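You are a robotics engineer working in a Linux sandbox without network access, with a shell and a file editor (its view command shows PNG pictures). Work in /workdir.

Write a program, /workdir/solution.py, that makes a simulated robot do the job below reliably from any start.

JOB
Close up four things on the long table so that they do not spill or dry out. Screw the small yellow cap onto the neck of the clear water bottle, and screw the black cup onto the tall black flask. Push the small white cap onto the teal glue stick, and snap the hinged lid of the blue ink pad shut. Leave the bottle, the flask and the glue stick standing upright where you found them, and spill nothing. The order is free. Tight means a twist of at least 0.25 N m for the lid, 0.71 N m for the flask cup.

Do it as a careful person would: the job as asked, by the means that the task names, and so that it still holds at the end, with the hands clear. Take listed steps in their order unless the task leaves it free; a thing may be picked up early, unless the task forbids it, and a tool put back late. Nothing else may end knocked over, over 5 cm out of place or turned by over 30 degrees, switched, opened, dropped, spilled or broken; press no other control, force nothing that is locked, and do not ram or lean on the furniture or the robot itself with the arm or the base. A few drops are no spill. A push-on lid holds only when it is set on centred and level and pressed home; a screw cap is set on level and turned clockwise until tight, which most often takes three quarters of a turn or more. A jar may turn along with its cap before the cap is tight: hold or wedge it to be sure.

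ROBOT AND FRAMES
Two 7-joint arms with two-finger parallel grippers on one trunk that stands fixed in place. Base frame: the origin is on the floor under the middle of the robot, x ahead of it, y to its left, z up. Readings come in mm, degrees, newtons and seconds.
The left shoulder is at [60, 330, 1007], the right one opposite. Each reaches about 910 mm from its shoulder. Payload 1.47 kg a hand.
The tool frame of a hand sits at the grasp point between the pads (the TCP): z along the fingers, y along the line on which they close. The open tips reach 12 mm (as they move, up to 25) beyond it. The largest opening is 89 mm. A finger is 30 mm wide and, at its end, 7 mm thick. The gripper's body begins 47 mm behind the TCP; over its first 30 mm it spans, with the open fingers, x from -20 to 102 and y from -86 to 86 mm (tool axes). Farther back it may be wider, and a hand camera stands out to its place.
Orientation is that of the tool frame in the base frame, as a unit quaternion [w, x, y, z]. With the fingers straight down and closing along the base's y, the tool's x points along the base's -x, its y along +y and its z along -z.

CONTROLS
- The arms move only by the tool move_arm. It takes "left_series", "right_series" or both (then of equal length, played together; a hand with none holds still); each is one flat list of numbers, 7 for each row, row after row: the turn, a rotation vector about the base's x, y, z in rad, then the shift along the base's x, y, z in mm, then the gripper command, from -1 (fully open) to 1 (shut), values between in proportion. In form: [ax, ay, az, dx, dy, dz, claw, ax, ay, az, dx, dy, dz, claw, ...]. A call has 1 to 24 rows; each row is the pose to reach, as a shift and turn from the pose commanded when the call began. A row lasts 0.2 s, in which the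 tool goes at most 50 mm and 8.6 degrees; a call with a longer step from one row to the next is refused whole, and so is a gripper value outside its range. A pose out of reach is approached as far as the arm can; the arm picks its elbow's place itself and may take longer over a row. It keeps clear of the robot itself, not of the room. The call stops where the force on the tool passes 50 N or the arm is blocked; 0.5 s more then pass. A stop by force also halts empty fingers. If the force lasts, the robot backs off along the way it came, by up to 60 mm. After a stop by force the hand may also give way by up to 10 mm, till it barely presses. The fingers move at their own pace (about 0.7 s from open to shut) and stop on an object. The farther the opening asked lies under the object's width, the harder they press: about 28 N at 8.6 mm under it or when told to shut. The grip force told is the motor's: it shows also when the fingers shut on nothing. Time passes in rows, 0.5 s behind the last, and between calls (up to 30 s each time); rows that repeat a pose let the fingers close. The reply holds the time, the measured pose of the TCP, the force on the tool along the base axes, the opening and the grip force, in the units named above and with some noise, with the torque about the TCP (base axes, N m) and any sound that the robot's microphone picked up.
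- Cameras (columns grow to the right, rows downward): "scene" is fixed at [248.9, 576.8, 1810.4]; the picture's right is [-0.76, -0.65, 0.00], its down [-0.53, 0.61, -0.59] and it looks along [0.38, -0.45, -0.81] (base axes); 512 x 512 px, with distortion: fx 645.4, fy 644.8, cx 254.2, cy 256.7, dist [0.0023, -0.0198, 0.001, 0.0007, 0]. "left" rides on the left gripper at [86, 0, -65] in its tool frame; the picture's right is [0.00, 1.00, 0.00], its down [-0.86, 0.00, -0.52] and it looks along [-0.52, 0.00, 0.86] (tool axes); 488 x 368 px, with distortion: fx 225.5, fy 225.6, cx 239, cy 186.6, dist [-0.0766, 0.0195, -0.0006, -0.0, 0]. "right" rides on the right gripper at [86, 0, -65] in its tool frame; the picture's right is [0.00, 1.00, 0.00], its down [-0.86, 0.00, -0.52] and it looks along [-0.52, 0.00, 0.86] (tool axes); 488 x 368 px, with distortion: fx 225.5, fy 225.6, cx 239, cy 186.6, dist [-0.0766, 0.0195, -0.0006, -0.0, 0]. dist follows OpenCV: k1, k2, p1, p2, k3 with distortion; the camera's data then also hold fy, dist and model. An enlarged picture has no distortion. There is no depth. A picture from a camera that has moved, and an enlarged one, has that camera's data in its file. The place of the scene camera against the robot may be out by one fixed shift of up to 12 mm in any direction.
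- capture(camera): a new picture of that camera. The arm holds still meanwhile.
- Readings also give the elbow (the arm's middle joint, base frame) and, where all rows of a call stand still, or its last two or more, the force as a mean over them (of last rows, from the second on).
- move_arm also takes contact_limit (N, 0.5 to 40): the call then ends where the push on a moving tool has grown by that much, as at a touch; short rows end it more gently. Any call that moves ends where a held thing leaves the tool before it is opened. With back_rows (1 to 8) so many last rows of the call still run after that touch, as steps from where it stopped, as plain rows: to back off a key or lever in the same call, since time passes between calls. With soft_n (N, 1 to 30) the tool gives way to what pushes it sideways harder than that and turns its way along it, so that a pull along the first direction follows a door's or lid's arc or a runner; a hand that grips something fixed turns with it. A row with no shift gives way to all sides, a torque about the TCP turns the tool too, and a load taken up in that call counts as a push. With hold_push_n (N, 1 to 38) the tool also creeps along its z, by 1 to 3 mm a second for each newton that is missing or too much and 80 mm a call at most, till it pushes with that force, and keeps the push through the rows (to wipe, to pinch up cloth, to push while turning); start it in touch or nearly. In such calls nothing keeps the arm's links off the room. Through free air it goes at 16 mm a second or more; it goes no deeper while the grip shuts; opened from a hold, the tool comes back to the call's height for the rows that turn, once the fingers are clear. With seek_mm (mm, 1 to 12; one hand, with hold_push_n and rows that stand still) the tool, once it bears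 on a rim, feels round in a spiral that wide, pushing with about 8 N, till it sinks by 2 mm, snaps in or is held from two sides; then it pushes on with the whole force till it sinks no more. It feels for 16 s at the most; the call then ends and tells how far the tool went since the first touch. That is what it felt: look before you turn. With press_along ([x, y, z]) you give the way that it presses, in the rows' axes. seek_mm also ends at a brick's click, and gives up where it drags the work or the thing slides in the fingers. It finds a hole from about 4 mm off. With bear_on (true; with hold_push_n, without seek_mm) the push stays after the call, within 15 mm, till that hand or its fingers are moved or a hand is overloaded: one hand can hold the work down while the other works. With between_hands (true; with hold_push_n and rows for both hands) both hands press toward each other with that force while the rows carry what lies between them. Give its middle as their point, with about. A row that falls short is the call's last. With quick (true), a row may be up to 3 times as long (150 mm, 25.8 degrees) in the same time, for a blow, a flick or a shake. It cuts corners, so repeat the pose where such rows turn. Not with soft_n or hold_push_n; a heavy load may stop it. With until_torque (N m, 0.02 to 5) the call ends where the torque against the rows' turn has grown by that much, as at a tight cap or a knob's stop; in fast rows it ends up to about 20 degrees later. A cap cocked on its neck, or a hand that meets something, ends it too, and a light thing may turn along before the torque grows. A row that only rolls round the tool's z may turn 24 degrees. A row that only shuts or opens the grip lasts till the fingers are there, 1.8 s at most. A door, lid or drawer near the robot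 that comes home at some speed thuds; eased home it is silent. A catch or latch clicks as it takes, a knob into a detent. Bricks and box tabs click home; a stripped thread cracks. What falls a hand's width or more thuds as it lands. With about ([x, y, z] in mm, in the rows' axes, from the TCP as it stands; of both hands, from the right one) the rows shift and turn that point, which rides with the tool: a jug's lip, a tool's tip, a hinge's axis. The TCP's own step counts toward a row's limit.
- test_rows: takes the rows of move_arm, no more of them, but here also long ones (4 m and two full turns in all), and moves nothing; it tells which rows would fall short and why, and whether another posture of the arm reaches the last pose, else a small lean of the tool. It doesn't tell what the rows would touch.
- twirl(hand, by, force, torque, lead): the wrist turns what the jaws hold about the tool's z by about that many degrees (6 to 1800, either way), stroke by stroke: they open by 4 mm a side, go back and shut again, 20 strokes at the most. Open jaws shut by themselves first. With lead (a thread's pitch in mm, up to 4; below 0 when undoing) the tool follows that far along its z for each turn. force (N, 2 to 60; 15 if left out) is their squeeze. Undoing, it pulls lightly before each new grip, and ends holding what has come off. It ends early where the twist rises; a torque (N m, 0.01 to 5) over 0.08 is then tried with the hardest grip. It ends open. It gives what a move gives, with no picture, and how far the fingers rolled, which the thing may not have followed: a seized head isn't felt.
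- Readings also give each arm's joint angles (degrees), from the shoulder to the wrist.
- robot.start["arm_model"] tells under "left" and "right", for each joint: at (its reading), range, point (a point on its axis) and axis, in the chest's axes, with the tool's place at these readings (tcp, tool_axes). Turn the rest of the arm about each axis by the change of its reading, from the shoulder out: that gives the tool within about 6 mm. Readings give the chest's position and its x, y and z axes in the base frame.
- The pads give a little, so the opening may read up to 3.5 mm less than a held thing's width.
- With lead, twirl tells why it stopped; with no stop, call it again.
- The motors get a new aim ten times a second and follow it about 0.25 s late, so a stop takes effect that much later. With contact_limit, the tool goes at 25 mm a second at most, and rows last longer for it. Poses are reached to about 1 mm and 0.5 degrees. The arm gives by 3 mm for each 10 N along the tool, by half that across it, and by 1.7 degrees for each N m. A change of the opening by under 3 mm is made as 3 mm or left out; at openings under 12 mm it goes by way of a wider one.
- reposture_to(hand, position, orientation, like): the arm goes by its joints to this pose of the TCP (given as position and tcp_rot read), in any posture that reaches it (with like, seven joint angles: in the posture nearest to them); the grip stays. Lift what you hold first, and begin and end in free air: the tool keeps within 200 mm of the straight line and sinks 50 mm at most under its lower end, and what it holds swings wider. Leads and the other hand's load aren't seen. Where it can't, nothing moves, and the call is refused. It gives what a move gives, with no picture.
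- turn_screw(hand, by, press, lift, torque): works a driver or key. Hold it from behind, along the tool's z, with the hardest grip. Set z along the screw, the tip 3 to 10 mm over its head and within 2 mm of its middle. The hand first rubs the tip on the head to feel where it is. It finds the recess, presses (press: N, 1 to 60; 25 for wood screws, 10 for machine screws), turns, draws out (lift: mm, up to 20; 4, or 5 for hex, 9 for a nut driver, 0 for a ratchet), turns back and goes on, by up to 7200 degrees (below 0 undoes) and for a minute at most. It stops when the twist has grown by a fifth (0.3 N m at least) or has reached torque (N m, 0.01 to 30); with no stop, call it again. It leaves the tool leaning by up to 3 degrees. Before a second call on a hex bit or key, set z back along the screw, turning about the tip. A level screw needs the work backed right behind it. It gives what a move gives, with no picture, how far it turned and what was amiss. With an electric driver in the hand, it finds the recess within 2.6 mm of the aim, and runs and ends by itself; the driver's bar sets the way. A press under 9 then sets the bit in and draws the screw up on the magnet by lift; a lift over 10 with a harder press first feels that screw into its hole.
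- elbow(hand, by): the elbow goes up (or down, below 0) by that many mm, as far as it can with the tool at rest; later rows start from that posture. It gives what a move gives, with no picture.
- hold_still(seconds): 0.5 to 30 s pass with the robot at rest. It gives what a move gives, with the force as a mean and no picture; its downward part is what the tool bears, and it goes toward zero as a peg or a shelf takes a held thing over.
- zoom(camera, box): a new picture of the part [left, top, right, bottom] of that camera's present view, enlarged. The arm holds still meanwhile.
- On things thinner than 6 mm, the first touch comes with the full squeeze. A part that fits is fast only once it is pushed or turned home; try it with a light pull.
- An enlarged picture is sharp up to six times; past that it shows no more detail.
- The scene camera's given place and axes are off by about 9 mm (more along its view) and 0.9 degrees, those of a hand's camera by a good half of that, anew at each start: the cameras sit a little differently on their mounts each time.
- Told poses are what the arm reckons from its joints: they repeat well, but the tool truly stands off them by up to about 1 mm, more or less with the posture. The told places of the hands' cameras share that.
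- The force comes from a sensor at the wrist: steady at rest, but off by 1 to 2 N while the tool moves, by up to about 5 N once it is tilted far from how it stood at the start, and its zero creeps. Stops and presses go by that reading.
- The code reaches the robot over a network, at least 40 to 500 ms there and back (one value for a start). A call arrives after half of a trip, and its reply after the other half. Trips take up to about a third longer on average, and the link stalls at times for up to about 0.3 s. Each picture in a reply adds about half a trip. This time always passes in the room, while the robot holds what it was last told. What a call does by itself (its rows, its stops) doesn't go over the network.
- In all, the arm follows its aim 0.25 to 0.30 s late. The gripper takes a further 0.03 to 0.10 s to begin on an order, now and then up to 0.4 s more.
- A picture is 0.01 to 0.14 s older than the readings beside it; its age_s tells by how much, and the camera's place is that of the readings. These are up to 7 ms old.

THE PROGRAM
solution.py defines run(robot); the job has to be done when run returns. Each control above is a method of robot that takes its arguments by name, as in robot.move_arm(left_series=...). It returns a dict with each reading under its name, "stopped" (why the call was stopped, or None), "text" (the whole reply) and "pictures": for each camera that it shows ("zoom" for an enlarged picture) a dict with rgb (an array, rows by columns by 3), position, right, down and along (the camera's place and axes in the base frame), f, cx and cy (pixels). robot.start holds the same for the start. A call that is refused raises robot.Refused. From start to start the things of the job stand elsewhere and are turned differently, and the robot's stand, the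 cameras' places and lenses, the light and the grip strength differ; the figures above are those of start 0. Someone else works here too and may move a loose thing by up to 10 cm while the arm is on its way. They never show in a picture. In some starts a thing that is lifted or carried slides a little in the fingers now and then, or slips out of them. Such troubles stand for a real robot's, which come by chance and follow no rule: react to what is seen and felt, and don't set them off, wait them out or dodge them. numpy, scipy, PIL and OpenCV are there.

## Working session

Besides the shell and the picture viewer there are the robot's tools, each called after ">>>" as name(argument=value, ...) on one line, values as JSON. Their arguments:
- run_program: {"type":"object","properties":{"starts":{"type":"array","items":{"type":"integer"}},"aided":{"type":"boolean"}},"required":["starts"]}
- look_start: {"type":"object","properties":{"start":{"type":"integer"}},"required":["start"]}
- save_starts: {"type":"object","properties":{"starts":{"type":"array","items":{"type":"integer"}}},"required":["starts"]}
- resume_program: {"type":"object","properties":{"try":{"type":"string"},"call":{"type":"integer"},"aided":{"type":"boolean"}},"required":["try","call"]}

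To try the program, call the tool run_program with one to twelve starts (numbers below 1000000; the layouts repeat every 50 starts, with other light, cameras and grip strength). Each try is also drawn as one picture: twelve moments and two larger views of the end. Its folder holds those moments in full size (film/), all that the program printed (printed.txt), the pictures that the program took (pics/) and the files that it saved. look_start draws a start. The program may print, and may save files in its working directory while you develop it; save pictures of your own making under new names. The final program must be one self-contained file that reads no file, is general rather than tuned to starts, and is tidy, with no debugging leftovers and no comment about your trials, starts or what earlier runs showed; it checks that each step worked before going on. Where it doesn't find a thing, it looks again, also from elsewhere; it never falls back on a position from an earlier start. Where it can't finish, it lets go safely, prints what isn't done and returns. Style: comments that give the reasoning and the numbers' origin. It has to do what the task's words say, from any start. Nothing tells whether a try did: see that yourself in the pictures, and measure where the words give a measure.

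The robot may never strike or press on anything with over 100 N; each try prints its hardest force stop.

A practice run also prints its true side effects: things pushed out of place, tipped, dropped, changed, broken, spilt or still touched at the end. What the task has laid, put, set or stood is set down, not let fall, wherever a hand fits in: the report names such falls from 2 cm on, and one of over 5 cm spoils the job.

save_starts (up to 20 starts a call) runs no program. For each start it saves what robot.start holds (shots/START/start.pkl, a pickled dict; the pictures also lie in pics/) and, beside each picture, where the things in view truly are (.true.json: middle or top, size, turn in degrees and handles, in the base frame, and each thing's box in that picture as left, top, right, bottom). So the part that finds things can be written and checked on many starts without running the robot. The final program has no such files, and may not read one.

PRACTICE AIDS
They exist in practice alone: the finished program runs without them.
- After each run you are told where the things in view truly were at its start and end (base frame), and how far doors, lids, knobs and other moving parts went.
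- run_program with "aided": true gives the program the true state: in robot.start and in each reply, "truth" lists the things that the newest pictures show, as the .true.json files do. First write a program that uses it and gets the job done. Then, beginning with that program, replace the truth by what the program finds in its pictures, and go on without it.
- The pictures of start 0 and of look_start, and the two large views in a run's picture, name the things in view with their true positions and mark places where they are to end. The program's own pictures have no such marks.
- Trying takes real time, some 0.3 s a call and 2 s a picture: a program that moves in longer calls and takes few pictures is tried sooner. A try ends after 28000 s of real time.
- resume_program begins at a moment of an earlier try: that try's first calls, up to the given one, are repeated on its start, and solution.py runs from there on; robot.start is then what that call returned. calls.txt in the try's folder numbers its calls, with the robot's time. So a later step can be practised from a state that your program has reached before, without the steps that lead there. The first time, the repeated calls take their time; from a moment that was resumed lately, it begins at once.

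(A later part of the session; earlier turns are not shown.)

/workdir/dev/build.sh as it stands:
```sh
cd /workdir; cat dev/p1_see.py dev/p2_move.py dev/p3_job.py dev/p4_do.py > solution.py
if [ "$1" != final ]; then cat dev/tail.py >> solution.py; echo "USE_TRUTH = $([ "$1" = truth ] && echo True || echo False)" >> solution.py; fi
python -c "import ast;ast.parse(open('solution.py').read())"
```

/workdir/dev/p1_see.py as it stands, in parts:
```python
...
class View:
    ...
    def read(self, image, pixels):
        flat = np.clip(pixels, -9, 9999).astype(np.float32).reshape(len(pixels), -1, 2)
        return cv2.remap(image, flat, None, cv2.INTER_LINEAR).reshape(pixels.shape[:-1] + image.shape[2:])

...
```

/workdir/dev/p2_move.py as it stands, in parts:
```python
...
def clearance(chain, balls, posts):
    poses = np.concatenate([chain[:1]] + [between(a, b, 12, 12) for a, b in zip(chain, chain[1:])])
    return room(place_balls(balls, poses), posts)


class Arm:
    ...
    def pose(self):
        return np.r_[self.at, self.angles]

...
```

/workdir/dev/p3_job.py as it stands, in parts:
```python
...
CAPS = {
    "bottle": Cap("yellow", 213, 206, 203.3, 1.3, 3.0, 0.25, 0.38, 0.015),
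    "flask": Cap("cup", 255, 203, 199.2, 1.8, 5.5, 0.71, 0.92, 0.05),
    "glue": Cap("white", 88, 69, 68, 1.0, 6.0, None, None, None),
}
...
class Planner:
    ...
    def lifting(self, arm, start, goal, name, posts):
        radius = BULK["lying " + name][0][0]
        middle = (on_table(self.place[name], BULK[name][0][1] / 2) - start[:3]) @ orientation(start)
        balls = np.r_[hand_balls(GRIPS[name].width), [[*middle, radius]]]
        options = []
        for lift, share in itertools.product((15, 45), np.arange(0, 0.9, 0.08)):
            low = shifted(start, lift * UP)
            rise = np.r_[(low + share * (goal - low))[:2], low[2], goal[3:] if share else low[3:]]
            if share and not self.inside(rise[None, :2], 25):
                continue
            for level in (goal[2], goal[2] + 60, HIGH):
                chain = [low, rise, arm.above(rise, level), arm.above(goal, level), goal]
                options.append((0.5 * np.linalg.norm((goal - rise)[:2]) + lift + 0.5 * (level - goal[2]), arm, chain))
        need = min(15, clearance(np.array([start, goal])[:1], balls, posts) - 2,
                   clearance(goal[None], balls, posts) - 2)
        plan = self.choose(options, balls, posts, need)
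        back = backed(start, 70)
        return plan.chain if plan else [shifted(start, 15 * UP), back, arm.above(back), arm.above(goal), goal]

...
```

```bash
cd /workdir; cat dev/p4_do.py; cat dev/tail.py
```

```text
Step = namedtuple("Step", "cost name action plan")
WORDS = {"pad": "ink pad", "glue": "glue stick", "bottle": "water bottle", "flask": "flask",
         "yellow": "yellow cap", "white": "white cap", "cup": "black cup"}


class Job(Planner):
    def __init__(self, robot):
        super().__init__([Arm(robot, hand) for hand in HANDS])
        self.robot, self.home, self.troubles = robot, {}, dict.fromkeys(WORDS, 0)
        self.way_back, self.tried, self.screwed = [], [], dict.fromkeys(HOLD_WIDTH, 0)

    def park(self, arm):
        ahead = np.mean([place[0] for place in self.found.values()] or 600)
        pose = np.array([np.clip(ahead - 200, 340, 460), 390 * arm.side, 1230, -15 * arm.side, 38, 0.0])
        if not arm.parked:
            arm.swing(pose, arm.postures([pose])[0])
            arm.parked = True

    def glances(self):
        yield [arm.view() for arm in self.arms]
        for x, y, z, yaw, tilt in ((400, 110, 1230, 0, 35), (540, 330, 1180, 0, 35)):
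            views = []
            for arm in self.arms:
                parked = arm.pose
                arm.go(np.array([x, y * arm.side, z, yaw, tilt, 0]))
                views.append(arm.view())
                arm.go(parked)
            yield views

    def survey(self, views=()):
        views, last, lay = list(views), self.place, dict(self.lie)
        loose = [cap.name for vessel, cap in CAPS.items() if vessel not in self.capped]
        for more in self.glances():
            views += more
            self.place, sure = {}, True
            for name in ["pad", *CAPS, *loose]:
                taken = [(place, BULK[name][0][0] + (25 if other == "pad" else BULK[other][0][0] - 8))
                         for other, place in self.place.items()]
                shapes = {self.shape(name), "standing " + name, "lying " + name} if name in self.lie else [self.shape(name)]
                place, quality, shape = max(((*search(shape, views, taken, last.get(name)), shape) for shape in sorted(shapes)),
                                            key=lambda found: found[1])
                same = name in last and np.linalg.norm(place[:2] - last[name][:2]) < (14 if name in self.lie else 8)
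                if quality > 0.6 * FOUND[name]:
                    self.place[name] = last[name] if same else place
                    if name in self.lie:
                        self.lie[name] = lay[name] if same else shape
                sure &= name in self.place and (same or quality > FOUND[name] and len(views) >= 4)
            if sure:
                break
        self.found = {**self.place, **self.found}

    def close_up(self, arm, shape, place, span=14):
        around = place + [(a * span, b * span, 0) for a in (1, -1) for b in (1, -1)]
        return arm.view(outline(shape, around, arm.eye))

    def locate(self, arm, name, shape):
        place = self.place[name]
        for _ in range(2):
            before = place
            place, quality = fit(shape, self.close_up(arm, shape, before), before)
            if quality > 0.2 and np.linalg.norm((place - before)[:2]) < 10:
                self.place[name] = place
                return
        raise Trouble(f"the {WORDS[name]} is not where it was")

    def examine(self, arm, name):
        before, expected = self.place[name], self.shape(name)
        quality, shape, place = attitude(name, self.close_up(arm, expected, before, 30), before)
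        if quality < 0.22:
            raise Trouble(f"the {WORDS[name]} is not where it was")
        self.lie[name], self.place[name] = shape, place
        if shape != expected or abs(place[2] - before[2]) > 25:
            raise Trouble(f"the {WORDS[name]} is {shape.split()[0]}, otherwise than it seemed")

    def looks_closed(self, arm, name):
        shapes = ("pad", "shut pad") if name == "pad" else (f"{name} top", f"capped {name} top")
        view = self.close_up(arm, shapes[name != "pad"], self.place[name])
        (_, as_open), (_, as_closed) = (fit(shape, view, self.place[name]) for shape in shapes)
        return as_closed - as_open > (0.15 if name == "pad" else -0.12)

    def find(self, arm, name):
        if name in self.capped - self.shut and not self.looks_closed(arm, name):
            self.capped.remove(name)
            raise Trouble(f"the {WORDS[CAPS[name].name]} is not on the {WORDS[name]}")
        if name in self.lie:
            self.examine(arm, name)
        else:
            self.locate(arm, name, self.shape(name) + " top" * (name in CAPS))

    def enter(self, plan, opening):
        arm = plan.arm
        self.tried.append(plan.chain[0])
        arm.swing(plan.chain[0], plan.joints[0])
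        arm.parked = False
        arm.grip(opening)
        arm.check(plan.chain[1:])
        arm.go(plan.chain[1])

    def withdraw(self, arm):
        if arm.parked:
            return
        if arm.at[2] < HIGH - 10:
            arm.move(backed(arm.pose, 110 if arm.angles[1] > 60 else 70), 20)
        arm.go(arm.above(arm.pose, HIGH + 30 * (arm.angles[1] > 60)), within=10)
        arm.grip(OPEN)
        self.park(arm)

    def close_on(self, arm, name, width):
        arm.grip(0)
        if abs(arm.gap - width) > 3.5:
            gap = arm.gap
            arm.grip(min(OPEN, max(gap, width) + 22))
            raise Trouble(f"the fingers shut to {gap:.0f} mm on the {WORDS[name]}, not {width:.0f}")

    def take(self, plan, name):
        arm, shape = plan.arm, self.shape(name)
        grip, before = grip_of(shape), self.place[name]
        self.enter(plan, grip.opening)
        self.find(arm, name)
        moved = self.place[name] - before
        pose = turned(shifted(plan.chain[2], moved * (1, 1, 0)), moved[2])
        arm.go(backed(pose, 45), 20, within=1)
        arm.go(pose, 10, within=0.8, contact_limit=8)
        self.close_on(arm, name, grip.width)
        arm.load = name

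    def touch_down(self, arm, depth, limit=3):
        return arm.move(shifted(arm.pose, -depth * UP), 2.5, contact_limit=limit)

    def let_go(self, arm):
        arm.grip(grip_of(self.shape(arm.load)).opening)
        arm.load = None

    def shift(self, plan, name):
        arm = plan.arm
        self.take(plan, name)
        if name in CAPS:
            self.home.setdefault(name, self.place[name])
        lifted = plan.chain[3:-3]
        arm.go(np.r_[arm.at[:2], lifted[0][2:]], 4)
        for pose in lifted[1:]:
            arm.go(pose, 12)
        self.place[name] = np.r_[arm.at[:2], 0]
        if not self.touch_down(arm, arm.at[2] - plan.chain[-3][2] + 8):
            raise Trouble(f"the {WORDS[name]} did not meet the table")
        self.let_go(arm)
        if name in self.home and np.linalg.norm(self.place[name] - self.home[name]) < 15:
            del self.home[name]

    def shift_cap(self, plan, vessel):
        name, first, last = CAPS[vessel].name, plan.chain[2], plan.chain[-3]
        shape = self.lie.setdefault(name, "standing " + name)
        spin = orientation(last) @ orientation(first).T
        top = spin @ resting(shape, self.place[name][None])[1][0, :, 2]
        middle = last[:3] + spin @ (on_table(self.place[name], BULK[shape][0][1] / 2) - first[:3])
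        self.shift(plan, name)
        self.lie[name] = f"{('upturned', 'lying', 'standing')[round(top[2]) + 1]} {name}"
        self.place[name] = np.r_[middle[:2], np.degrees(np.arctan2(top[1], top[0])) * (abs(top[2]) < 0.5)]

    def in_hand(self, arm, name, foot, upright):
        curves = round_outline(OUTLINES[name], ((arm.mount[0] - foot) @ upright)[None]) @ upright.T
        expected = arm.at + (foot + curves) @ arm.axes.T
        view = arm.view(np.array([expected + 10 * d for d in np.r_[np.eye(3), -np.eye(3)]]))

        def score(trials, blur):
            points = trials[:, None, None, :3] + curves @ turn(trials[:, 3:] * (0, -1, 0))[:, None]
            strayed = np.abs(trials - np.r_[foot, 0]) @ (0.005, 0.005, 0.012, 0.006)
            return view.match(view.tcp + points @ view.tool.T, blur) - np.minimum(strayed, 0.08)

        near, wide = (climb(score, np.r_[foot, 0], span, 6000) for span in ([2, 1.5, 2, 4], [8, 1.5, 12, 16]))
        best, _ = max(near, wide, key=lambda found: found[1])
        return best[:3], best[3]

    def feel_in(self, arm, pose, cap, foot):
        depth = cap.rim + 4 - cap.seated
        for _ in range(4):
            arm.go(pose, 5, within=0.5)
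            if not self.touch_down(arm, depth + 5) or arm.gap < 8:
                return False
            if pose[2] - arm.at[2] > depth - cap.slack:
                return True
            arm.nudge(-4.5 * UP)
            pressed = arm.feel()
            arm.nudge(7 * UP)
            force, torque = pressed - arm.feel()
            caught = np.cross(UP, 1000 * torque - np.cross(arm.axes @ foot, force))
            arm.go(np.r_[arm.at[:2], pose[2:]], 5)
            pose = shifted(pose, cap.step * unit(caught))
        return False

    def set_on(self, fetch, vessel):
        arm, cap = fetch.pick.arm, CAPS[vessel]
        self.take(fetch.pick, cap.name)
        foot, upright = (on_table(self.place[cap.name]) - arm.at) @ arm.axes * (1, 0, 1), arm.axes.T
        _, look, over, _, _ = fetch.put.chain
        holders = [as_posts(np.r_[place_balls(hand_balls(OPEN), other.pose[None]), other.forearm(other.joints)])
                   for other in self.arms if other is not arm and not other.parked]
        chain = self.lifting(arm, arm.pose, look, cap.name, np.concatenate([self.posts(cap.name), *holders]))
        arm.check(chain)
        self.way_back = []
        for pose in chain:
            arm.go(pose, 25 if self.way_back else 5)
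            self.way_back.insert(0, pose)
        for _ in range(2):
            self.find(arm, vessel)
            held, lean = self.in_hand(arm, cap.name, foot, upright)
            pose = over + (0, 0, 0, 0, lean * (abs(lean) > 2), 0)
            pose[:3] = on_table(self.place[vessel], cap.rim + 4) - orientation(pose) @ held
            arm.go(shifted(pose, 11 * UP), 15)
            seated = self.attempt(self.feel_in, arm, pose, cap, held)
            if seated or arm.gap < 8:
                self.capped.add(vessel)
                del self.place[cap.name]
                if not seated:
                    raise Trouble(f"the {WORDS[cap.name]} slipped out over the {WORDS[vessel]}")
                return arm.at + arm.axes @ held
            arm.go(np.r_[arm.at[:2], pose[2] + 11, pose[3:]], 8)
            arm.go(look, 20)
        raise Trouble(f"the {WORDS[cap.name]} does not go onto the {WORDS[vessel]}")

    def press(self, arm, rest, force):
        start = arm.at[2]
        for _ in range(20):
            arm.nudge(-2.5 * UP)
            reached, lowest = arm.force[2] - rest, arm.at[2]
            snapped = "snap" in arm.reply.get("heard", "")
            if snapped or reached > force or start - lowest > 8:
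                break
        arm.nudge(max(reached, 0) / 1.5 * UP)
        return lowest if snapped or reached > force else np.inf

    def close_glue(self, fetch, name):
        arm = fetch.pick.arm
        if fetch.put:
            self.set_on(fetch, name)
        else:
            self.take(fetch.pick, name)
        pressed = self.press(arm, arm.force[2], 28) < np.inf
        self.let_go(arm)
        self.place[name] = np.r_[arm.at[:2], 0]
        arm.go(backed(arm.pose, 70), 10)
        self.find(arm, name)
        if not pressed:
            raise Trouble("the white cap did not snap home")
        print("The white cap is pressed home on the glue stick.")
        self.shut.add(name)

    def close_pad(self, plan, name):
        arm, before = plan.arm, self.place[name]
        self.enter(plan, 0)
        self.find(arm, name)
        spin = turn((self.place[name] - before) * UP)
        chain = [np.r_[on_table(self.place[name]) + spin @ (pose[:3] - on_table(before)), pose[3:]]
                 for pose in plan.chain]
        arm.go(chain[2], 20)
        for pose in chain[3:-2]:
            arm.go(pose, 8, contact_limit=10)
        rest = arm.force[2]
        self.touch_down(arm, 20, 5)
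        high = self.press(arm, rest, 18) - chain[-2][2]
        arm.go(chain[-1], 15)
        if not self.looks_closed(arm, name) or high > 2:
            raise Trouble("the lid of the ink pad is not pressed home")
        print("The lid of the ink pad is shut.")
        self.capped.add(name)
        self.shut.add(name)

    def steady(self, plan, vessel):
        arm, before = plan.arm, self.place[vessel]
        self.enter(plan, OPEN)
        self.locate(arm, vessel, vessel + " side")
        ahead = outward(plan.chain[2])
        farther = (self.place[vessel] - before) @ ahead
        if not -8 < farther < 22:
            raise Trouble(f"the {WORDS[vessel]} is not where it was")
        self.place[vessel] = self.place[vessel] - farther * ahead
        pose = shifted(plan.chain[2], self.place[vessel] - before)
        arm.go(backed(pose, 60), 20, within=1)
        arm.go(pose, 10, within=0.8, contact_limit=6)
        self.close_on(arm, vessel, HOLD_WIDTH[vessel])

    def stroke(self, arm, degrees, step, push, **options):
        poses = [turned(arm.pose, -a) for a in np.linspace(0, degrees, int(np.ceil(abs(degrees) / step)) + 1)[1:]]
        before = arm.angles[0]
        arm.follow(np.array(poses), hold_push_n=push, press_along=[0, 0, -1], **options)
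        return before - arm.angles[0]

    def tighten(self, arm, vessel, axis):
        cap = CAPS[vessel]
        grip, twist = GRIPS[cap.name], 0
        for _ in range(5):
            sunk = (cap.seated - cap.home) * min(self.screwed[vessel] / 300, 1)
            pose = np.r_[on_table(axis, cap.seated - sunk + grip.height), arm.bearing(axis), 0, 0]
            arm.go(pose)
            arm.go(turned(pose, 163 - arm.side * arm.joints[6]), within=0.6)
            rest = arm.feel()[1, 2]
            self.close_on(arm, cap.name, grip.width)
            arm.load, left, push = cap.name, 325, 5
            while left > 12 and twist < 0.25 * cap.aim:
                left -= self.stroke(arm, min(left, 120), 6, push, until_torque=0.3 * cap.aim)
                twist = max(abs(arm.torque[2] - rest), 0.3 * cap.aim * bool(arm.reply["stopped"]))
            for _ in range(12):
                if left < 0:
                    break
                left -= self.stroke(arm, np.clip((cap.aim - twist) / cap.stiffness / 2 + 1, 2, 10), 2, push)
                before, twist = twist, arm.torque[2] - rest
                if twist > cap.aim:
                    break
                if twist < before + 0.02:
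                    push = min(push + 5, 20)
            self.screwed[vessel] += 325 - left
            if twist > cap.tight and self.screwed[vessel] < 150:
                print(f"The {WORDS[cap.name]} binds too early: turning it back.")
                self.screwed[vessel] += self.stroke(arm, left - 325, 5, 2)
                twist = 0
            self.let_go(arm)
            arm.nudge(push / 1.3 * UP)
            if twist > 1.1 * cap.tight:
                return twist
        raise Trouble(f"the {WORDS[cap.name]} does not get tight")

    def close_screw(self, plan, vessel):
        arm, cap = plan.twist.arm, CAPS[vessel]
        self.steady(plan.hold, vessel)
        if plan.fetch:
            axis = self.set_on(plan.fetch, vessel)
            self.let_go(arm)
        else:
            self.enter(plan.twist, GRIPS[cap.name].opening)
            self.find(arm, vessel)
            axis = self.place[vessel]
            arm.go(np.r_[axis[:2], arm.pose[2:]])
        twist = self.tighten(arm, vessel, axis)
        print(f"The {WORDS[cap.name]} is on the {WORDS[vessel]}, tight with {twist:.2f} N m.")
        self.shut.add(vessel)

    def put_down(self, arm):
        if arm.load and arm.gap > 8:
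            if self.way_back and arm.load in self.place:
                arm.go(np.r_[arm.at[:2], max(arm.at[2], self.way_back[0][2]), arm.angles], 8)
                for pose in self.way_back:
                    arm.go(pose, 20)
            self.touch_down(arm, 125)

    def clear_away(self):
        for arm in sorted(self.arms, key=lambda arm: arm.angles[1] > 60):
            if not self.attempt(self.put_down, arm):
                self.touch_down(arm, arm.at[2] - TABLE)
            if arm.load:
                self.let_go(arm)
            elif arm.angles[1] > 60:
                arm.grip(OPEN)
            if not self.attempt(self.withdraw, arm):
                self.attempt(self.withdraw, arm)
        self.way_back = []
        if not all(arm.parked for arm in self.arms):
            raise Trouble("an arm cannot get clear")

    def attempt(self, action, *arguments):
        try:
            return action(*arguments) is not False
        except (Trouble, self.robot.Refused) as trouble:
            print(f"Trouble: {trouble}")
            return False

    def wanted(self, name):
        ready = name == "pad" or name in self.capped or CAPS[name].name in self.place
        return name in self.place and ready and name not in self.shut and self.troubles[name] < 9

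    def closing(self, name):
        if not self.wanted(name):
            return None
        if name == "pad":
            plan = self.snap()
            return plan and Step(plan.cost, name, self.close_pad, plan)
        cap = CAPS[name].name
        strayed = cap in self.place and np.linalg.norm((self.place[cap] - self.found[cap])[:2]) > 50
        tipped = cap in self.place and self.tipped(cap)
        here = not tipped and (self.push_on() if name == "glue" else self.screw_on(name, self.place[name]))
        back = (tipped or strayed and not here) and self.recover(cap)
        if back:
            return Step(back.cost, name, self.shift_cap, back)
        if name == "glue" or tipped:
            return Step(here.cost, name, self.close_glue, here) if here else None
        near = None if here and (here.cost < 130 or name in self.home) else self.bring_near(name)
        plan = cheapest([here, near])
        return plan and Step(plan.cost, name, self.close_screw if plan is here else self.shift, plan)

    def supposing(self, vessel, place, name):
        now, self.place[vessel] = self.place[vessel], place
        step = self.closing(name)
        self.place[vessel] = now
        return step.cost if step else np.inf

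    def moving(self, vessel, place):
        plan = self.troubles[vessel] < 12 and self.carry(vessel, place)
        return plan and Step(plan.cost, vessel, self.shift, plan)

    def with_room(self, name):
        step = self.closing(name)
        cost = step.cost if step else np.inf
        if not self.wanted(name) or cost < 120 or step and name in HOLD_WIDTH:
            return step
        needs = [self.place[n] for n in (name, name in CAPS and CAPS[name].name) if n in self.place]
        for vessel in HOLD_WIDTH.keys() & self.place.keys() - {name}:
            spots, gaps = self.free_spots(vessel)
            far = np.min([np.linalg.norm(spots - need, axis=1) for need in needs], 0)
            costs = 0.3 * np.linalg.norm(spots - self.place[vessel], axis=1) - np.minimum(far, 260) - np.minimum(gaps, 80)
            for spot in spread(spots, costs, 3, 80):
                aside = self.supposing(vessel, spot, name) + 70 < cost and self.moving(vessel, spot)
                if aside:
                    self.troubles[name] += 1
                    return aside
        return step

    def next_step(self):
        small = cheapest(map(self.closing, ("pad", "glue")))
        if small and small.cost < 55:
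            return small
        for vessel, home in self.home.items():
            if vessel not in self.place:
                continue
            for name in sorted(("pad", *CAPS), key=lambda name: name != vessel):
                step = self.closing(name)
                slack = 100 if name in HOLD_WIDTH else 5
                if step and (name == vessel or step.cost + slack < self.supposing(vessel, home, name)):
                    return step
        steps = itertools.chain((self.moving(vessel, home) for vessel, home in reversed(self.home.items())
                                 if vessel in self.place),
                                map(self.closing, HOLD_WIDTH), map(self.with_room, ("pad", *CAPS)))
        return next(filter(None, steps), None)

    def work(self):
        views = [view for arm in self.arms for view in arm.calibrate()]
        for arm in self.arms:
            self.park(arm)
        for _ in range(50):
            self.survey(views)
            views = []
            step = self.next_step()
            if step is None:
                return
            if not self.attempt(step.action, step.plan, step.name):
                self.troubles[step.name] += 1
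                self.failed += self.tried[-1:]
                if step.name in CAPS:
                    self.lie.setdefault(CAPS[step.name].name, "standing " + CAPS[step.name].name)
            self.clear_away()


def run(robot):
    job = Job(robot)
    job.attempt(job.work)
    undone = [f"the {WORDS[name]} is not closed" for name in ("pad", *CAPS) if name not in job.shut]
    undone += [f"the {WORDS[name]} is not back in its place" for name in job.home]
    print("Not done: " + "; ".join(undone) + "." if undone else "All four are closed and in their places.")


# ---- development only ----
import pickle, time, traceback
LOG = []
TN = {'water bottle': 'bottle', 'vacuum flask': 'flask', 'glue stick': 'glue', 'ink pad': 'pad', 'glue stick cap': 'white', 'lid': 'yellow'}
TRUE = {}
def note(reply):
    for t in reply.get('truth', []) or []:
        n = TN.get(t['name'], 'cup' if 'cup' in t['name'] else t['name'])
        TRUE[n] = t
class Spy:
    def __init__(s, r): s.r, s.start, s.Refused, s.n, s.t = r, r.start, r.Refused, 0, 0; note(r.start)
    def __getattr__(s, k):
        def f(**kw):
            s.n += 1; rep = getattr(s.r, k)(**kw); note(rep); s.t = rep.get('time', s.t)
            if rep.get('stopped') and 'as much as was asked' not in rep['stopped'] and 'amount asked' not in rep['stopped'] or rep.get('heard'):
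                print(f"  #{s.n} {k} stopped={str(rep.get('stopped'))[:150]} heard={rep.get('heard')}")
            return rep
        return f
def tr(n):
    t = TRUE.get(n)
    return np.array(t['centre'], float) if t else np.full(3, np.nan)
def r1(x): return np.round(np.asarray(x, float), 1).tolist()
_search, _climb = search, climb
LAST = {}
def search(shape, views, taken, last):
    p, q = _search(shape, views, taken, last); n = 'pad' if 'pad' in shape else shape.split()[-1]
    LAST.setdefault('s', []).append(f"{shape if shape.split()[0] in LIES else n} {q:.2f}" + (f"({np.linalg.norm(p[:2] - tr(n)[:2]):.0f})" if n in TRUE else f"{p[:2].astype(int).tolist()}"))
    if USE_TRUTH and n in TRUE: return np.r_[tr(n)[:2], 0], 1
    return p, q
def climb(*a, **k):
    b, q = _climb(*a, **k); LAST['c'] = (b, q)
    if LAST.pop('force', None) and USE_TRUTH and LAST['name'] in TRUE: return np.r_[tr(LAST['name'])[:2], 0], 1
    return b, q
def wrap(cls, name, after):
    f = getattr(cls, name)
    def g(self, *a, **k):
        try: out = f(self, *a, **k)
        except Exception as e: after(self, e, *a); raise
        after(self, out, *a); return out
    setattr(cls, name, g)
_view = Arm.view
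def view(self, *a):
    v = _view(self, *a); LAST['v'] = v
    LOG.append(dict(n=self.robot.n, hand=self.hand, pic=v.picture, mount=self.mount, true=dict(TRUE), tag=LAST.pop('tag', None), sag=self.sag)); return v
Arm.view = view
_locate = Job.locate
def locate(self, arm, name, shape, *a):
    LAST.update(name=name, tag=('locate', name, shape, self.place[name])); p0 = self.place[name]
    try: return _locate(self, arm, name, shape, *a)
    finally: b, q = LAST['c']; print(f"  #{self.robot.n} {arm.hand[0]} locate {shape} q{q:.2f} moved{r1(b - p0)} err{r1(b[:2] - tr(name)[:2])} sag{r1(arm.sag)}")
Job.locate = locate
_ex = Job.examine
def examine(self, arm, name):
    LAST['tag'] = ('examine', name, self.shape(name), self.place[name]); p0, s0 = self.place[name], self.shape(name)
    try: return _ex(self, arm, name)
    finally: print(f"  #{self.robot.n} {arm.hand[0]} examine {s0} {r1(p0)} -> {self.shape(name)} {r1(self.place[name])} q{LAST['a']:.2f} true {r1(tr(name))} {TRUE.get(name, {}).get('tilt')}")
Job.examine = examine
_att = attitude
def attitude(*a):
    o = _att(*a); LAST['a'] = o[0]; return o
wrap(Job, 'looks_closed', lambda s, o, arm, n: print(f"  #{s.robot.n} looks_closed {n} {o}"))
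wrap(Planner, 'lifting', lambda s, o, *a: print('  lifting', [r1(p[:4].round()) for p in o]))
_inh = Job.in_hand
def in_hand(self, arm, name, foot, upright):
    LAST['tag'] = ('held', name, foot, upright)
    b = _inh(self, arm, name, foot, upright); t = TRUE.get(name); q = LAST['c'][1]; b = np.r_[b[0], b[1]]
    print(f"  #{self.robot.n} in_hand {name} q{q:.2f} foot{r1(foot)} d{r1(b - np.r_[foot, 0])}", t and (r1((tr(name) - arm.at) @ arm.axes), t['tilt'])); return b[:3], b[3]
Job.in_hand = in_hand
def _s(self, out, *a): print(f"#{self.robot.n} t{self.robot.t:.0f} survey", ' '.join(LAST.pop('s', [])))
wrap(Job, 'survey', _s)
def desc(p):
    if p is None: return '-'
    if isinstance(p, Plan): return f"{p.arm.hand[0]}{r1(p.chain[2][3:])}"
    return ' '.join(desc(x) for x in p[1:])
wrap(Job, 'next_step', lambda s, o: isinstance(o, tuple) and print(f"STEP {o.name} {o.action.__name__} cost {o.cost:.0f} {desc(o.plan)} n{len(getattr(o.plan, 'chain', []))}"))
wrap(Arm, 'calibrate', lambda s, o: print('cal', s.hand, r1(s.mount[0] - CAMERA_AT), np.degrees(Rotation.from_matrix(s.mount[1] @ CAMERA_AXES.T).as_rotvec()).round(2), round(LAST['c'][1], 2)))
wrap(Job, 'close_on', lambda s, o, arm, n, w: print(f"  #{s.robot.n} grip {n} gap {arm.gap} f{arm.reply[arm.hand + '_finger_force']} F{r1(arm.force)}"))
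wrap(Job, 'touch_down', lambda s, o, arm, *a: print(f"  #{s.robot.n} touch {bool(o)} at{r1(arm.at)} F{r1(arm.force)}"))
wrap(Job, 'press', lambda s, o, arm, *a: print(f"  #{s.robot.n} press {o} at{r1(arm.at)} F{r1(arm.force)}"))
wrap(Job, 'stroke', lambda s, o, arm, d, st, push: print(f"  #{s.robot.n} stroke {d:.0f}->{o if isinstance(o, Exception) else round(o)} push{push} z{arm.at[2]:.1f} T{arm.torque[2]:.2f} F{r1(arm.force)} j7 {arm.joints[6]:.0f}"))
wrap(Arm, 'feel', lambda s, o: isinstance(o, np.ndarray) and abs(o[0,2]) > 3 and print('   feel', o.round(2).tolist()))
_run = run
def run(robot):
    t0 = time.process_time()
    try: _run(Spy(robot))
    except Exception: print(traceback.format_exc())
    print('cpu', round(time.process_time() - t0))
    pickle.dump(LOG, open('log.pkl', 'wb')); print(' ' * 3000)
```

```bash
cd /workdir; cat dev/t_plan.py; cat dev/x_flip.py; cat dev/ov.py
```

```text
import sys,pickle,time,types; sys.path.insert(0,'dev')
exec(''.join(open(f'dev/{p}.py').read() for p in ('p1_see','p2_move','p3_job','p4_do')))
from truth import truth
def world(s,moved):
    st=pickle.load(open(f'shots/{s%50}/start.pkl','rb')); T,_=truth(s)
    P=Job(types.SimpleNamespace(start=st)); P.place={k:np.r_[v,0] for k,v in T.items()}; P.found=dict(P.place); n=''
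    if moved:
        R=np.random.default_rng(s); n=R.choice(['white','yellow','cup','glue','bottle','flask','pad'],p=[.2,.2,.2,.1,.1,.1,.1])
        while 1:
            a=R.uniform(0,7); p=P.place[n]+R.uniform(40,100)*np.array([np.cos(a),np.sin(a),0]); po=P.posts(n)
            if (np.linalg.norm(po[:,:2]-p[:2],axis=1)-po[:,2]).min()>(65 if n=='pad' else BULK[n][0][0])+15 and -110<p[0]-T['pad'][0]<220: break
        P.place[n]=p
    return P,n
for s in eval(sys.argv[1]):
    P,n=world(s,len(sys.argv)>2); t0=time.time(); o=[f'{s}{n}']
    for _ in range(16):
        st=P.next_step()
        if not st: break
        a=st.action.__name__; n=st.name
        if a=='shift':
            c=st.plan.chain; P.home.setdefault(n,P.place[n]); P.place[n]=np.r_[c[-3][:2],0]; back=np.linalg.norm(P.place[n]-P.home[n])<15
            if back: del P.home[n]
            lift=c[3][2]-c[2][2]; o.append(f"{n[0]}{'<' if back else '>'}{'' if lift<20 else f'L{lift:.0f}'}")
        else:
            P.shut.add(n); P.capped.add(n); o.append(f'{n.upper()[0]}{st.cost:.0f}')
            if n in CAPS: del P.place[CAPS[n].name]
    print(' '.join(o),f'{time.time()-t0:.0f}s','' if len(P.shut)==4 and not P.home else '  FAIL',flush=True)

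# sandbox: turn each cap through its attitudes and photograph it
def work(self):
    views = [view for arm in self.arms for view in arm.calibrate()]
    for arm in self.arms: self.park(arm)
    self.survey(views)
    for name in ("yellow", "white", "cup"):
        for k in range(4):
            place = self.place[name]
            # k=0: upright -> lying; k=1: lying -> upturned (azimuth told reversed); 2: upturned -> lying; 3: lying -> upright
            told = place + (0, 0, 180 * (k == 1))
            plan = self.quarter_turn(name, told, k % 2 == 1)
            print(name, k, desc(plan), plan and plan.cost)
            if not plan: break
            ok = self.attempt(self.shift, plan, name)
            arm = plan.arm; yaw, tilt = plan.chain[-3][3:5]
            self.clear_away()
            if not ok: break
            self.lie[name] = ["lying " + name, "upturned " + name, "lying " + name, name][k]
            az = yaw + 180 * ((tilt > 0) == (k == 0))
            for a in self.arms:
                LAST['tag'] = ('lie', name, self.lie[name], az)
                a.view(on_table(self.place[name], 20) + 70 * np.r_[np.eye(3), -np.eye(3)])
            t = TRUE[name]; print('   truth', t['centre'], t['tilt'], 'believed', r1(self.place[name]))
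            self.place[name] = np.r_[t['centre'][:2], az * (k % 2 == 0)]
            for a in self.arms:
                LAST['tag'] = ('wide', name, self.lie[name], az); a.view()
Job.work = work
# overlay of truth outline (green) and fit (red) on logged locate pictures:  ov.py run out n1 n2 ...
import sys,pickle,glob,numpy as np,cv2
exec(open('/workdir/dev/p1_see.py').read())
def load(run): return pickle.load(open(glob.glob(f'/workdir/runs/{run}*/log.pkl')[0],'rb'))
def draw(im,v,curves,col,S):
    for c in v.pixels(curves).reshape(-1,curves.shape[-2],2):
        for p in c: cv2.circle(im,tuple(int(round(x)) for x in ((p+0.5)*S-0.5)),1,col,-1)
def show(e,S=1.0,gamma=0.6):
    v=View(e['pic'],e['mount']); im=e['pic']['rgb'].astype(float)/255; im=(im/np.percentile(im,99.5)).clip(0,1)**gamma
    im=cv2.resize((im*255).astype(np.uint8),None,fx=S,fy=S,interpolation=cv2.INTER_CUBIC)
    t=e['tag']
    if t and t[0]=='locate':
        _,name,shape,p0=t
        w=(0.2,0,3) if 'bottle top' in shape else (1,2,2)
        b,q=climb(lambda tr,bl:v.match(outline(shape,tr,v.eye),bl,w),p0,[14,14,20*(name=='pad')])
        draw(im,v,outline(shape,b[None],v.eye),(255,0,0),S)
        txt=f"{e['n']} {shape} q{q:.2f}"
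        if name in e['true']:
            tp=np.r_[e['true'][name]['centre'][:2],0.]
            draw(im,v,outline(shape,tp[None],v.eye),(0,255,0),S); txt+=f" err{np.round(b-tp,1)[:2]}"
        cv2.putText(im,txt,(4,14),0,0.45,(255,255,0),1)
    return im
def mont(ims,cols,out):
    h=max(i.shape[0] for i in ims); w=max(i.shape[1] for i in ims)
    M=np.zeros((h*((len(ims)+cols-1)//cols),w*cols,3),np.uint8)
    for k,i in enumerate(ims): M[k//cols*h:k//cols*h+i.shape[0],k%cols*w:k%cols*w+i.shape[1]]=i
    cv2.imwrite(out,M[...,::-1])
if __name__=='__main__':
    L=load(sys.argv[1]); ns=[int(a) for a in sys.argv[3:]]
    ims=[show(e) for e in L if e['n'] in ns]; print([i.shape for i in ims])
    mont(ims,3,sys.argv[2])
```

```bash
cd /workdir; python - <<'E'
import re
s=open('dev/p3_job.py').read()
s=s.replace("""        need = min(15, clearance(np.array([start, goal])[:1], balls, posts) - 2,
                   clearance(goal[None], balls, posts) - 2)
""","""        need = min(17, *(clearance(pose[None], balls, posts) for pose in (start, goal))) - 2
""")
open('dev/p3_job.py','w').write(s)
s=open('dev/t_plan.py').read()
s=s.replace("""        else:
            P.shut.add(n)""","""        elif a=='shift_cap':
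            c=st.plan.chain; P.place[CAPS[n].name]=np.r_[c[-3][:2],0]; o.append('cap>')
        else:
            P.shut.add(n)""")
open('dev/t_plan.py','w').write(s)
E
bash dev/build.sh log; timeout 500 python dev/t_plan.py "range(0,50,7)"
```

```text
0 P9 G32 b> B124 b< f> F73 f< 15s 
7 G9 P15 b> B123 b< f> F73 f< 14s 
14 P9 G41 b> B122 b< F124 8s 
21 P34 B128 F109 G74 7s 
28 P9 G13 b> B122 b< f> F77 f< 15s 
35 P9 G41 b> B124 b< f> F73 f< 15s 
42 P0 G0 b> B120 b< f> F85 f< 16s 
49 P9 G34 B124 f> F73 f< 6s 
```

>>> run_program(starts=[50,51])

```text
start 50: the program ran to its end; ended at 449 s after 244 calls; force stops 0; side effects: flask tipped; spilled 331 ml or g; flask was pushed out of place; something was spilt; picture: runs/027_start50/film.png
truly, at the start (base frame, mm): water bottle middle [825.0, 236.0, 826.0], turned -110.0 degrees; vacuum flask middle [757.0, -381.0, 846.0], turned 134.0 degrees; glue stick middle [772.0, -104.0, 764.0], turned 121.0 degrees; ink pad lid middle [717.0, -10.0, 764.0], turned to 100.0 degrees (shut 0.0, open 174.0)
truly, at the end (base frame, mm): water bottle middle [825.0, 239.0, 826.0], turned -110.0 degrees; vacuum flask middle [591.0, -79.0, 756.0], turned -104.0 degrees; glue stick middle [773.0, -104.0, 764.0], turned 121.0 degrees; ink pad lid middle [672.0, -5.0, 734.0], turned to -0.0 degrees (shut 0.0, open 174.0)
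truly, parts that move: ink pad lid turns from 0 (shut) to 174 (open) degrees: 100 at the start, -0 to 100 on the way, -0 at the end; purple lid three-dot clip turns from 90 (shut) to 0 (open) degrees: 12 at the start, 12 to 12 on the way, 12 at the end; kitchen scale tare button slides from 0 (shut) to 2 (open) mm: -0 at the start, -0 to -0 on the way, -0 at the end; dial turns from 0 (shut) to 355 (open) degrees: 0 at the start, 0 to 0 on the way, 0 at the end

start 51: the program ran to its end; ended at 796 s after 419 calls; force stops 0; side effects: none; picture: runs/027_start51/film.png
truly, at the start (base frame, mm): water bottle middle [675.0, 373.0, 826.0], turned 57.0 degrees; vacuum flask middle [682.0, -214.0, 846.0], turned 54.0 degrees; glue stick middle [643.0, 133.0, 764.0], turned 165.0 degrees; ink pad lid middle [567.0, -60.0, 764.0], turned to 100.0 degrees (shut 0.0, open 174.0); kitchen scale tare button middle [464.0, 760.0, 739.0], slid to -0.0 (shut 0.0, open 2.0)
truly, at the end (base frame, mm): water bottle middle [675.0, 373.0, 826.0], turned 57.0 degrees; vacuum flask middle [681.0, -215.0, 846.0], turned 50.0 degrees; glue stick middle [644.0, 132.0, 764.0], turned 165.0 degrees; ink pad lid middle [521.0, -62.0, 734.0], turned to -0.0 degrees (shut 0.0, open 174.0); lid middle [675.0, 373.0, 930.0], turned -87.0 degrees; flask cup middle [681.0, -215.0, 952.0], turned -32.0 degrees
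truly, parts that move: ink pad lid turns from 0 (shut) to 174 (open) degrees: 100 at the start, -0 to 100 on the way, -0 at the end; kitchen scale tare button slides from 0 (shut) to 2 (open) mm: -0 at the start, -0 to -0 on the way, -0 at the end; purple lid three-dot clip turns from 90 (shut) to 0 (open) degrees: 12 at the start, 12 to 12 on the way, 12 at the end; dial turns from 0 (shut) to 355 (open) degrees: 0 at the start, 0 to 0 on the way, 0 at the end
```

```bash
cd /workdir; cut -c1-200 runs/027_start50/printed.txt | grep -v "stroke" | head -150
```

```text
cal left [6.8, 1.7, -3.4] [0.07 0.1  0.02] 0.48
cal right [-0.3, -1.6, -1.5] [-0.14 -0.41  0.71] 0.48
#8 t21 survey pad 0.63[674, -12] bottle 0.23[824, 238] flask 0.28[756, -384] glue 0.61[774, -106] yellow 0.78[652, 470] cup 0.43[628, -348] white 0.53[632, 210]
STEP pad close_pad cost 9 l[-29.1, 18.0, 0.0] n12
  #13 l locate pad q0.45 moved[-3.8, 2.8, -0.1] err[nan, nan] sag[0.5, 1.0, -1.2]
  #22 move_arm stopped=stopped in row 8 (left hand): the force on the tool changed by as much as was asked; the commanded pose now lies on the row's line, as far along as th heard=thud
  #22 touch True at[640.2, -6.2, 762.6] F[-0.1, 0.0, 0.6]
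  #30 press 761.8211306304895 at[642.0, -7.1, 762.3] F[0.9, -0.9, 4.3]
  #33 looks_closed pad True
The lid of the ink pad is shut.
#39 t76 survey pad 0.69[672, -8] bottle 0.23[826, 238] flask 0.24[756, -382] glue 0.66[774, -104] yellow 0.42[652, 472] cup 0.40[630, -346] white 0.55[632, 212]
STEP glue close_glue cost 32 r[43.4, 32.0, 0.0] r[17.4, 32.0, 0.0] n0
  #44 r locate white q0.83 moved[-2.3, -0.9, 0.0] err[nan, nan] sag[-0.3, 0.1, -0.4]
  #47 grip white gap 24.8 f28.4 F[0.7, 0.2, -1.2]
  lifting [[629.0, 209.0, 798.0, 43.0], [705.0, -85.0, 798.0, 17.0], [705.0, -85.0, 876.0, 17.0], [715.0, -125.0, 876.0, 17.0], [715.0, -125.0, 876.0, 17.0]]
  #54 r locate glue top q0.75 moved[-2.5, 1.1, 0.0] err[nan, nan] sag[-0.2, 0.2, -0.3]
  #55 in_hand white q0.49 foot[-17.3, -0.0, 28.3] d[-0.4, 0.4, -0.4, 0.2] None
  #60 touch True at[771.4, -104.1, 822.6] F[0.6, 0.0, -0.2]
  #64 move_arm stopped=None heard=snap
  #65 press 821.3495390968684 at[772.4, -103.9, 821.3] F[1.0, 0.1, 2.2]
  #68 looks_closed glue True
  #69 r locate capped glue top q0.82 moved[1.1, -0.3, 0.0] err[nan, nan] sag[0.0, 0.2, -0.4]
The white cap is pressed home on the glue stick.
#75 t134 survey pad 0.68[672, -8] bottle 0.22[826, 238] flask 0.21[758, -382] glue 0.57[774, -104] yellow 0.41[650, 472] cup 0.40[630, -346]
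STEP bottle shift cost 134 l[-6.9, 20.0, 0.0] n8
  #80 l locate bottle top q0.72 moved[0.4, -1.5, 0.0] err[nan, nan] sag[0.0, 1.2, -1.3]
  #84 grip bottle gap 26.8 f27.5 F[-0.1, 0.4, 0.3]
  #87 touch True at[640.4, 159.7, 936.9] F[-0.2, 0.0, -2.2]
#94 t169 survey pad 0.65[672, -8] bottle 0.33[640, 160] flask 0.22[758, -382] glue 0.59[774, -102] yellow 0.41[650, 472] cup 0.40[630, -346]
STEP bottle close_screw cost 124 r[55.2, 75.0, 180.0] l[13.3, 0.0, 0.0] l[-96.4, 0.0, 0.0] l[-16.4, 0.0, 0.0] n0
  #99 r locate bottle side q0.33 moved[-2.5, -0.4, 0.0] err[nan, nan] sag[-0.7, 0.6, -0.2]
  #102 grip bottle gap 61.6 f27.5 F[1.5, -0.2, -1.9]
  #107 l locate yellow q0.84 moved[-1.9, 0.7, 0.0] err[nan, nan] sag[0.2, 1.6, -1.3]
  #111 grip yellow gap 31.1 f28.1 F[-0.2, 0.0, 0.3]
  lifting [[650.0, 470.0, 762.0, 13.0], [648.0, 331.0, 762.0, -96.0], [648.0, 331.0, 995.0, -96.0], [647.0, 221.0, 995.0, -96.0], [647.0, 221.0, 995.0, -96.0]]
  #114 move_arm stopped=stopped in row 5 (left hand): the held thing left the tool; the commanded pose is now the measured one heard=None
Trouble: stopped in row 5 (left hand): the held thing left the tool; the commanded pose is now the measured one
#132 t238 survey pad 0.64[672, -8] bottle 0.32[640, 162] flask 0.21[756, -382] glue 0.58[774, -102] lying yellow 0.21[648, 448] standing yellow 0.42[650, 448] cup 0.40[630, -346] pad 0.71[670, -8] bot
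STEP bottle close_screw cost 124 r[55.3, 75.0, 180.0] l[11.5, 0.0, 0.0] l[-96.3, 0.0, 0.0] l[-16.3, 0.0, 0.0] n0
  #137 r locate bottle side q0.33 moved[-1.8, -0.3, 0.0] err[nan, nan] sag[-0.7, 0.3, -0.5]
  #142 grip bottle gap 61.6 f28.3 F[1.6, -1.3, -1.4]
  #147 l examine standing yellow [650.0, 450.0, 0.0] -> standing yellow [648.4, 447.4, 0.0] q0.86 true [nan, nan, nan] None
  #150 grip yellow gap 31.7 f28.5 F[0.0, 0.1, 0.3]
  lifting [[649.0, 448.0, 762.0, 11.0], [647.0, 340.0, 762.0, -96.0], [647.0, 340.0, 995.0, -96.0], [645.0, 222.0, 995.0, -96.0], [645.0, 222.0, 995.0, -96.0]]
  #157 l locate bottle top q0.67 moved[-0.5, 0.8, 0.0] err[nan, nan] sag[-0.6, 1.1, -1.3]
  #158 in_hand yellow q0.71 foot[-0.7, 0.0, 27.1] d[-0.2, 0.3, 0.1, -0.5] None
  #161 touch True at[636.9, 161.1, 953.5] F[-0.1, -0.1, 0.7]
  #170 grip yellow gap 31.1 f27.7 F[-0.3, -0.4, 0.0]
The yellow cap is on the water bottle, tight with 0.41 N m.
#190 t351 survey pad 0.61[670, -8] bottle 0.39[640, 162] flask 0.22[756, -382] glue 0.58[774, -104] cup 0.40[630, -346]
STEP bottle shift cost 16 l[-7.0, 32.0, 0.0] n8
  #195 l locate capped bottle top q0.60 moved[0.5, -1.3, 0.0] err[nan, nan] sag[0.1, 1.1, -0.8]
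  #199 grip bottle gap 31.1 f27.9 F[0.5, 0.1, 2.5]
  #202 touch True at[824.3, 236.7, 936.4] F[-0.4, 0.2, -1.9]
#209 t387 survey pad 0.68[670, -8] bottle 0.29[826, 240] flask 0.22[756, -382] glue 0.58[774, -104] cup 0.38[630, -346]
STEP flask shift cost 83 r[-4.4, 20.0, 0.0] n10
  #214 r locate flask top q0.56 moved[0.2, 2.0, 0.0] err[nan, nan] sag[-0.0, -0.3, -0.3]
  #217 grip flask gap 56.0 f28.2 F[-0.1, 1.6, 0.0]
  #225 touch True at[620.0, -180.7, 965.2] F[1.0, -0.9, -4.4]
#244 t449 survey pad 0.47[674, 0] bottle 0.31[826, 240] flask 0.09[896, -530] glue 0.58[774, -102] cup 0.40[630, -346] pad 0.66[672, -2] bottle 0.47[826, 240] flask 0.11[574, -54] glue 0.59[774, -104]
Not done: the flask is not closed; the flask is not back in its place.
cpu 54
                                                                                                                                                                                                        
```

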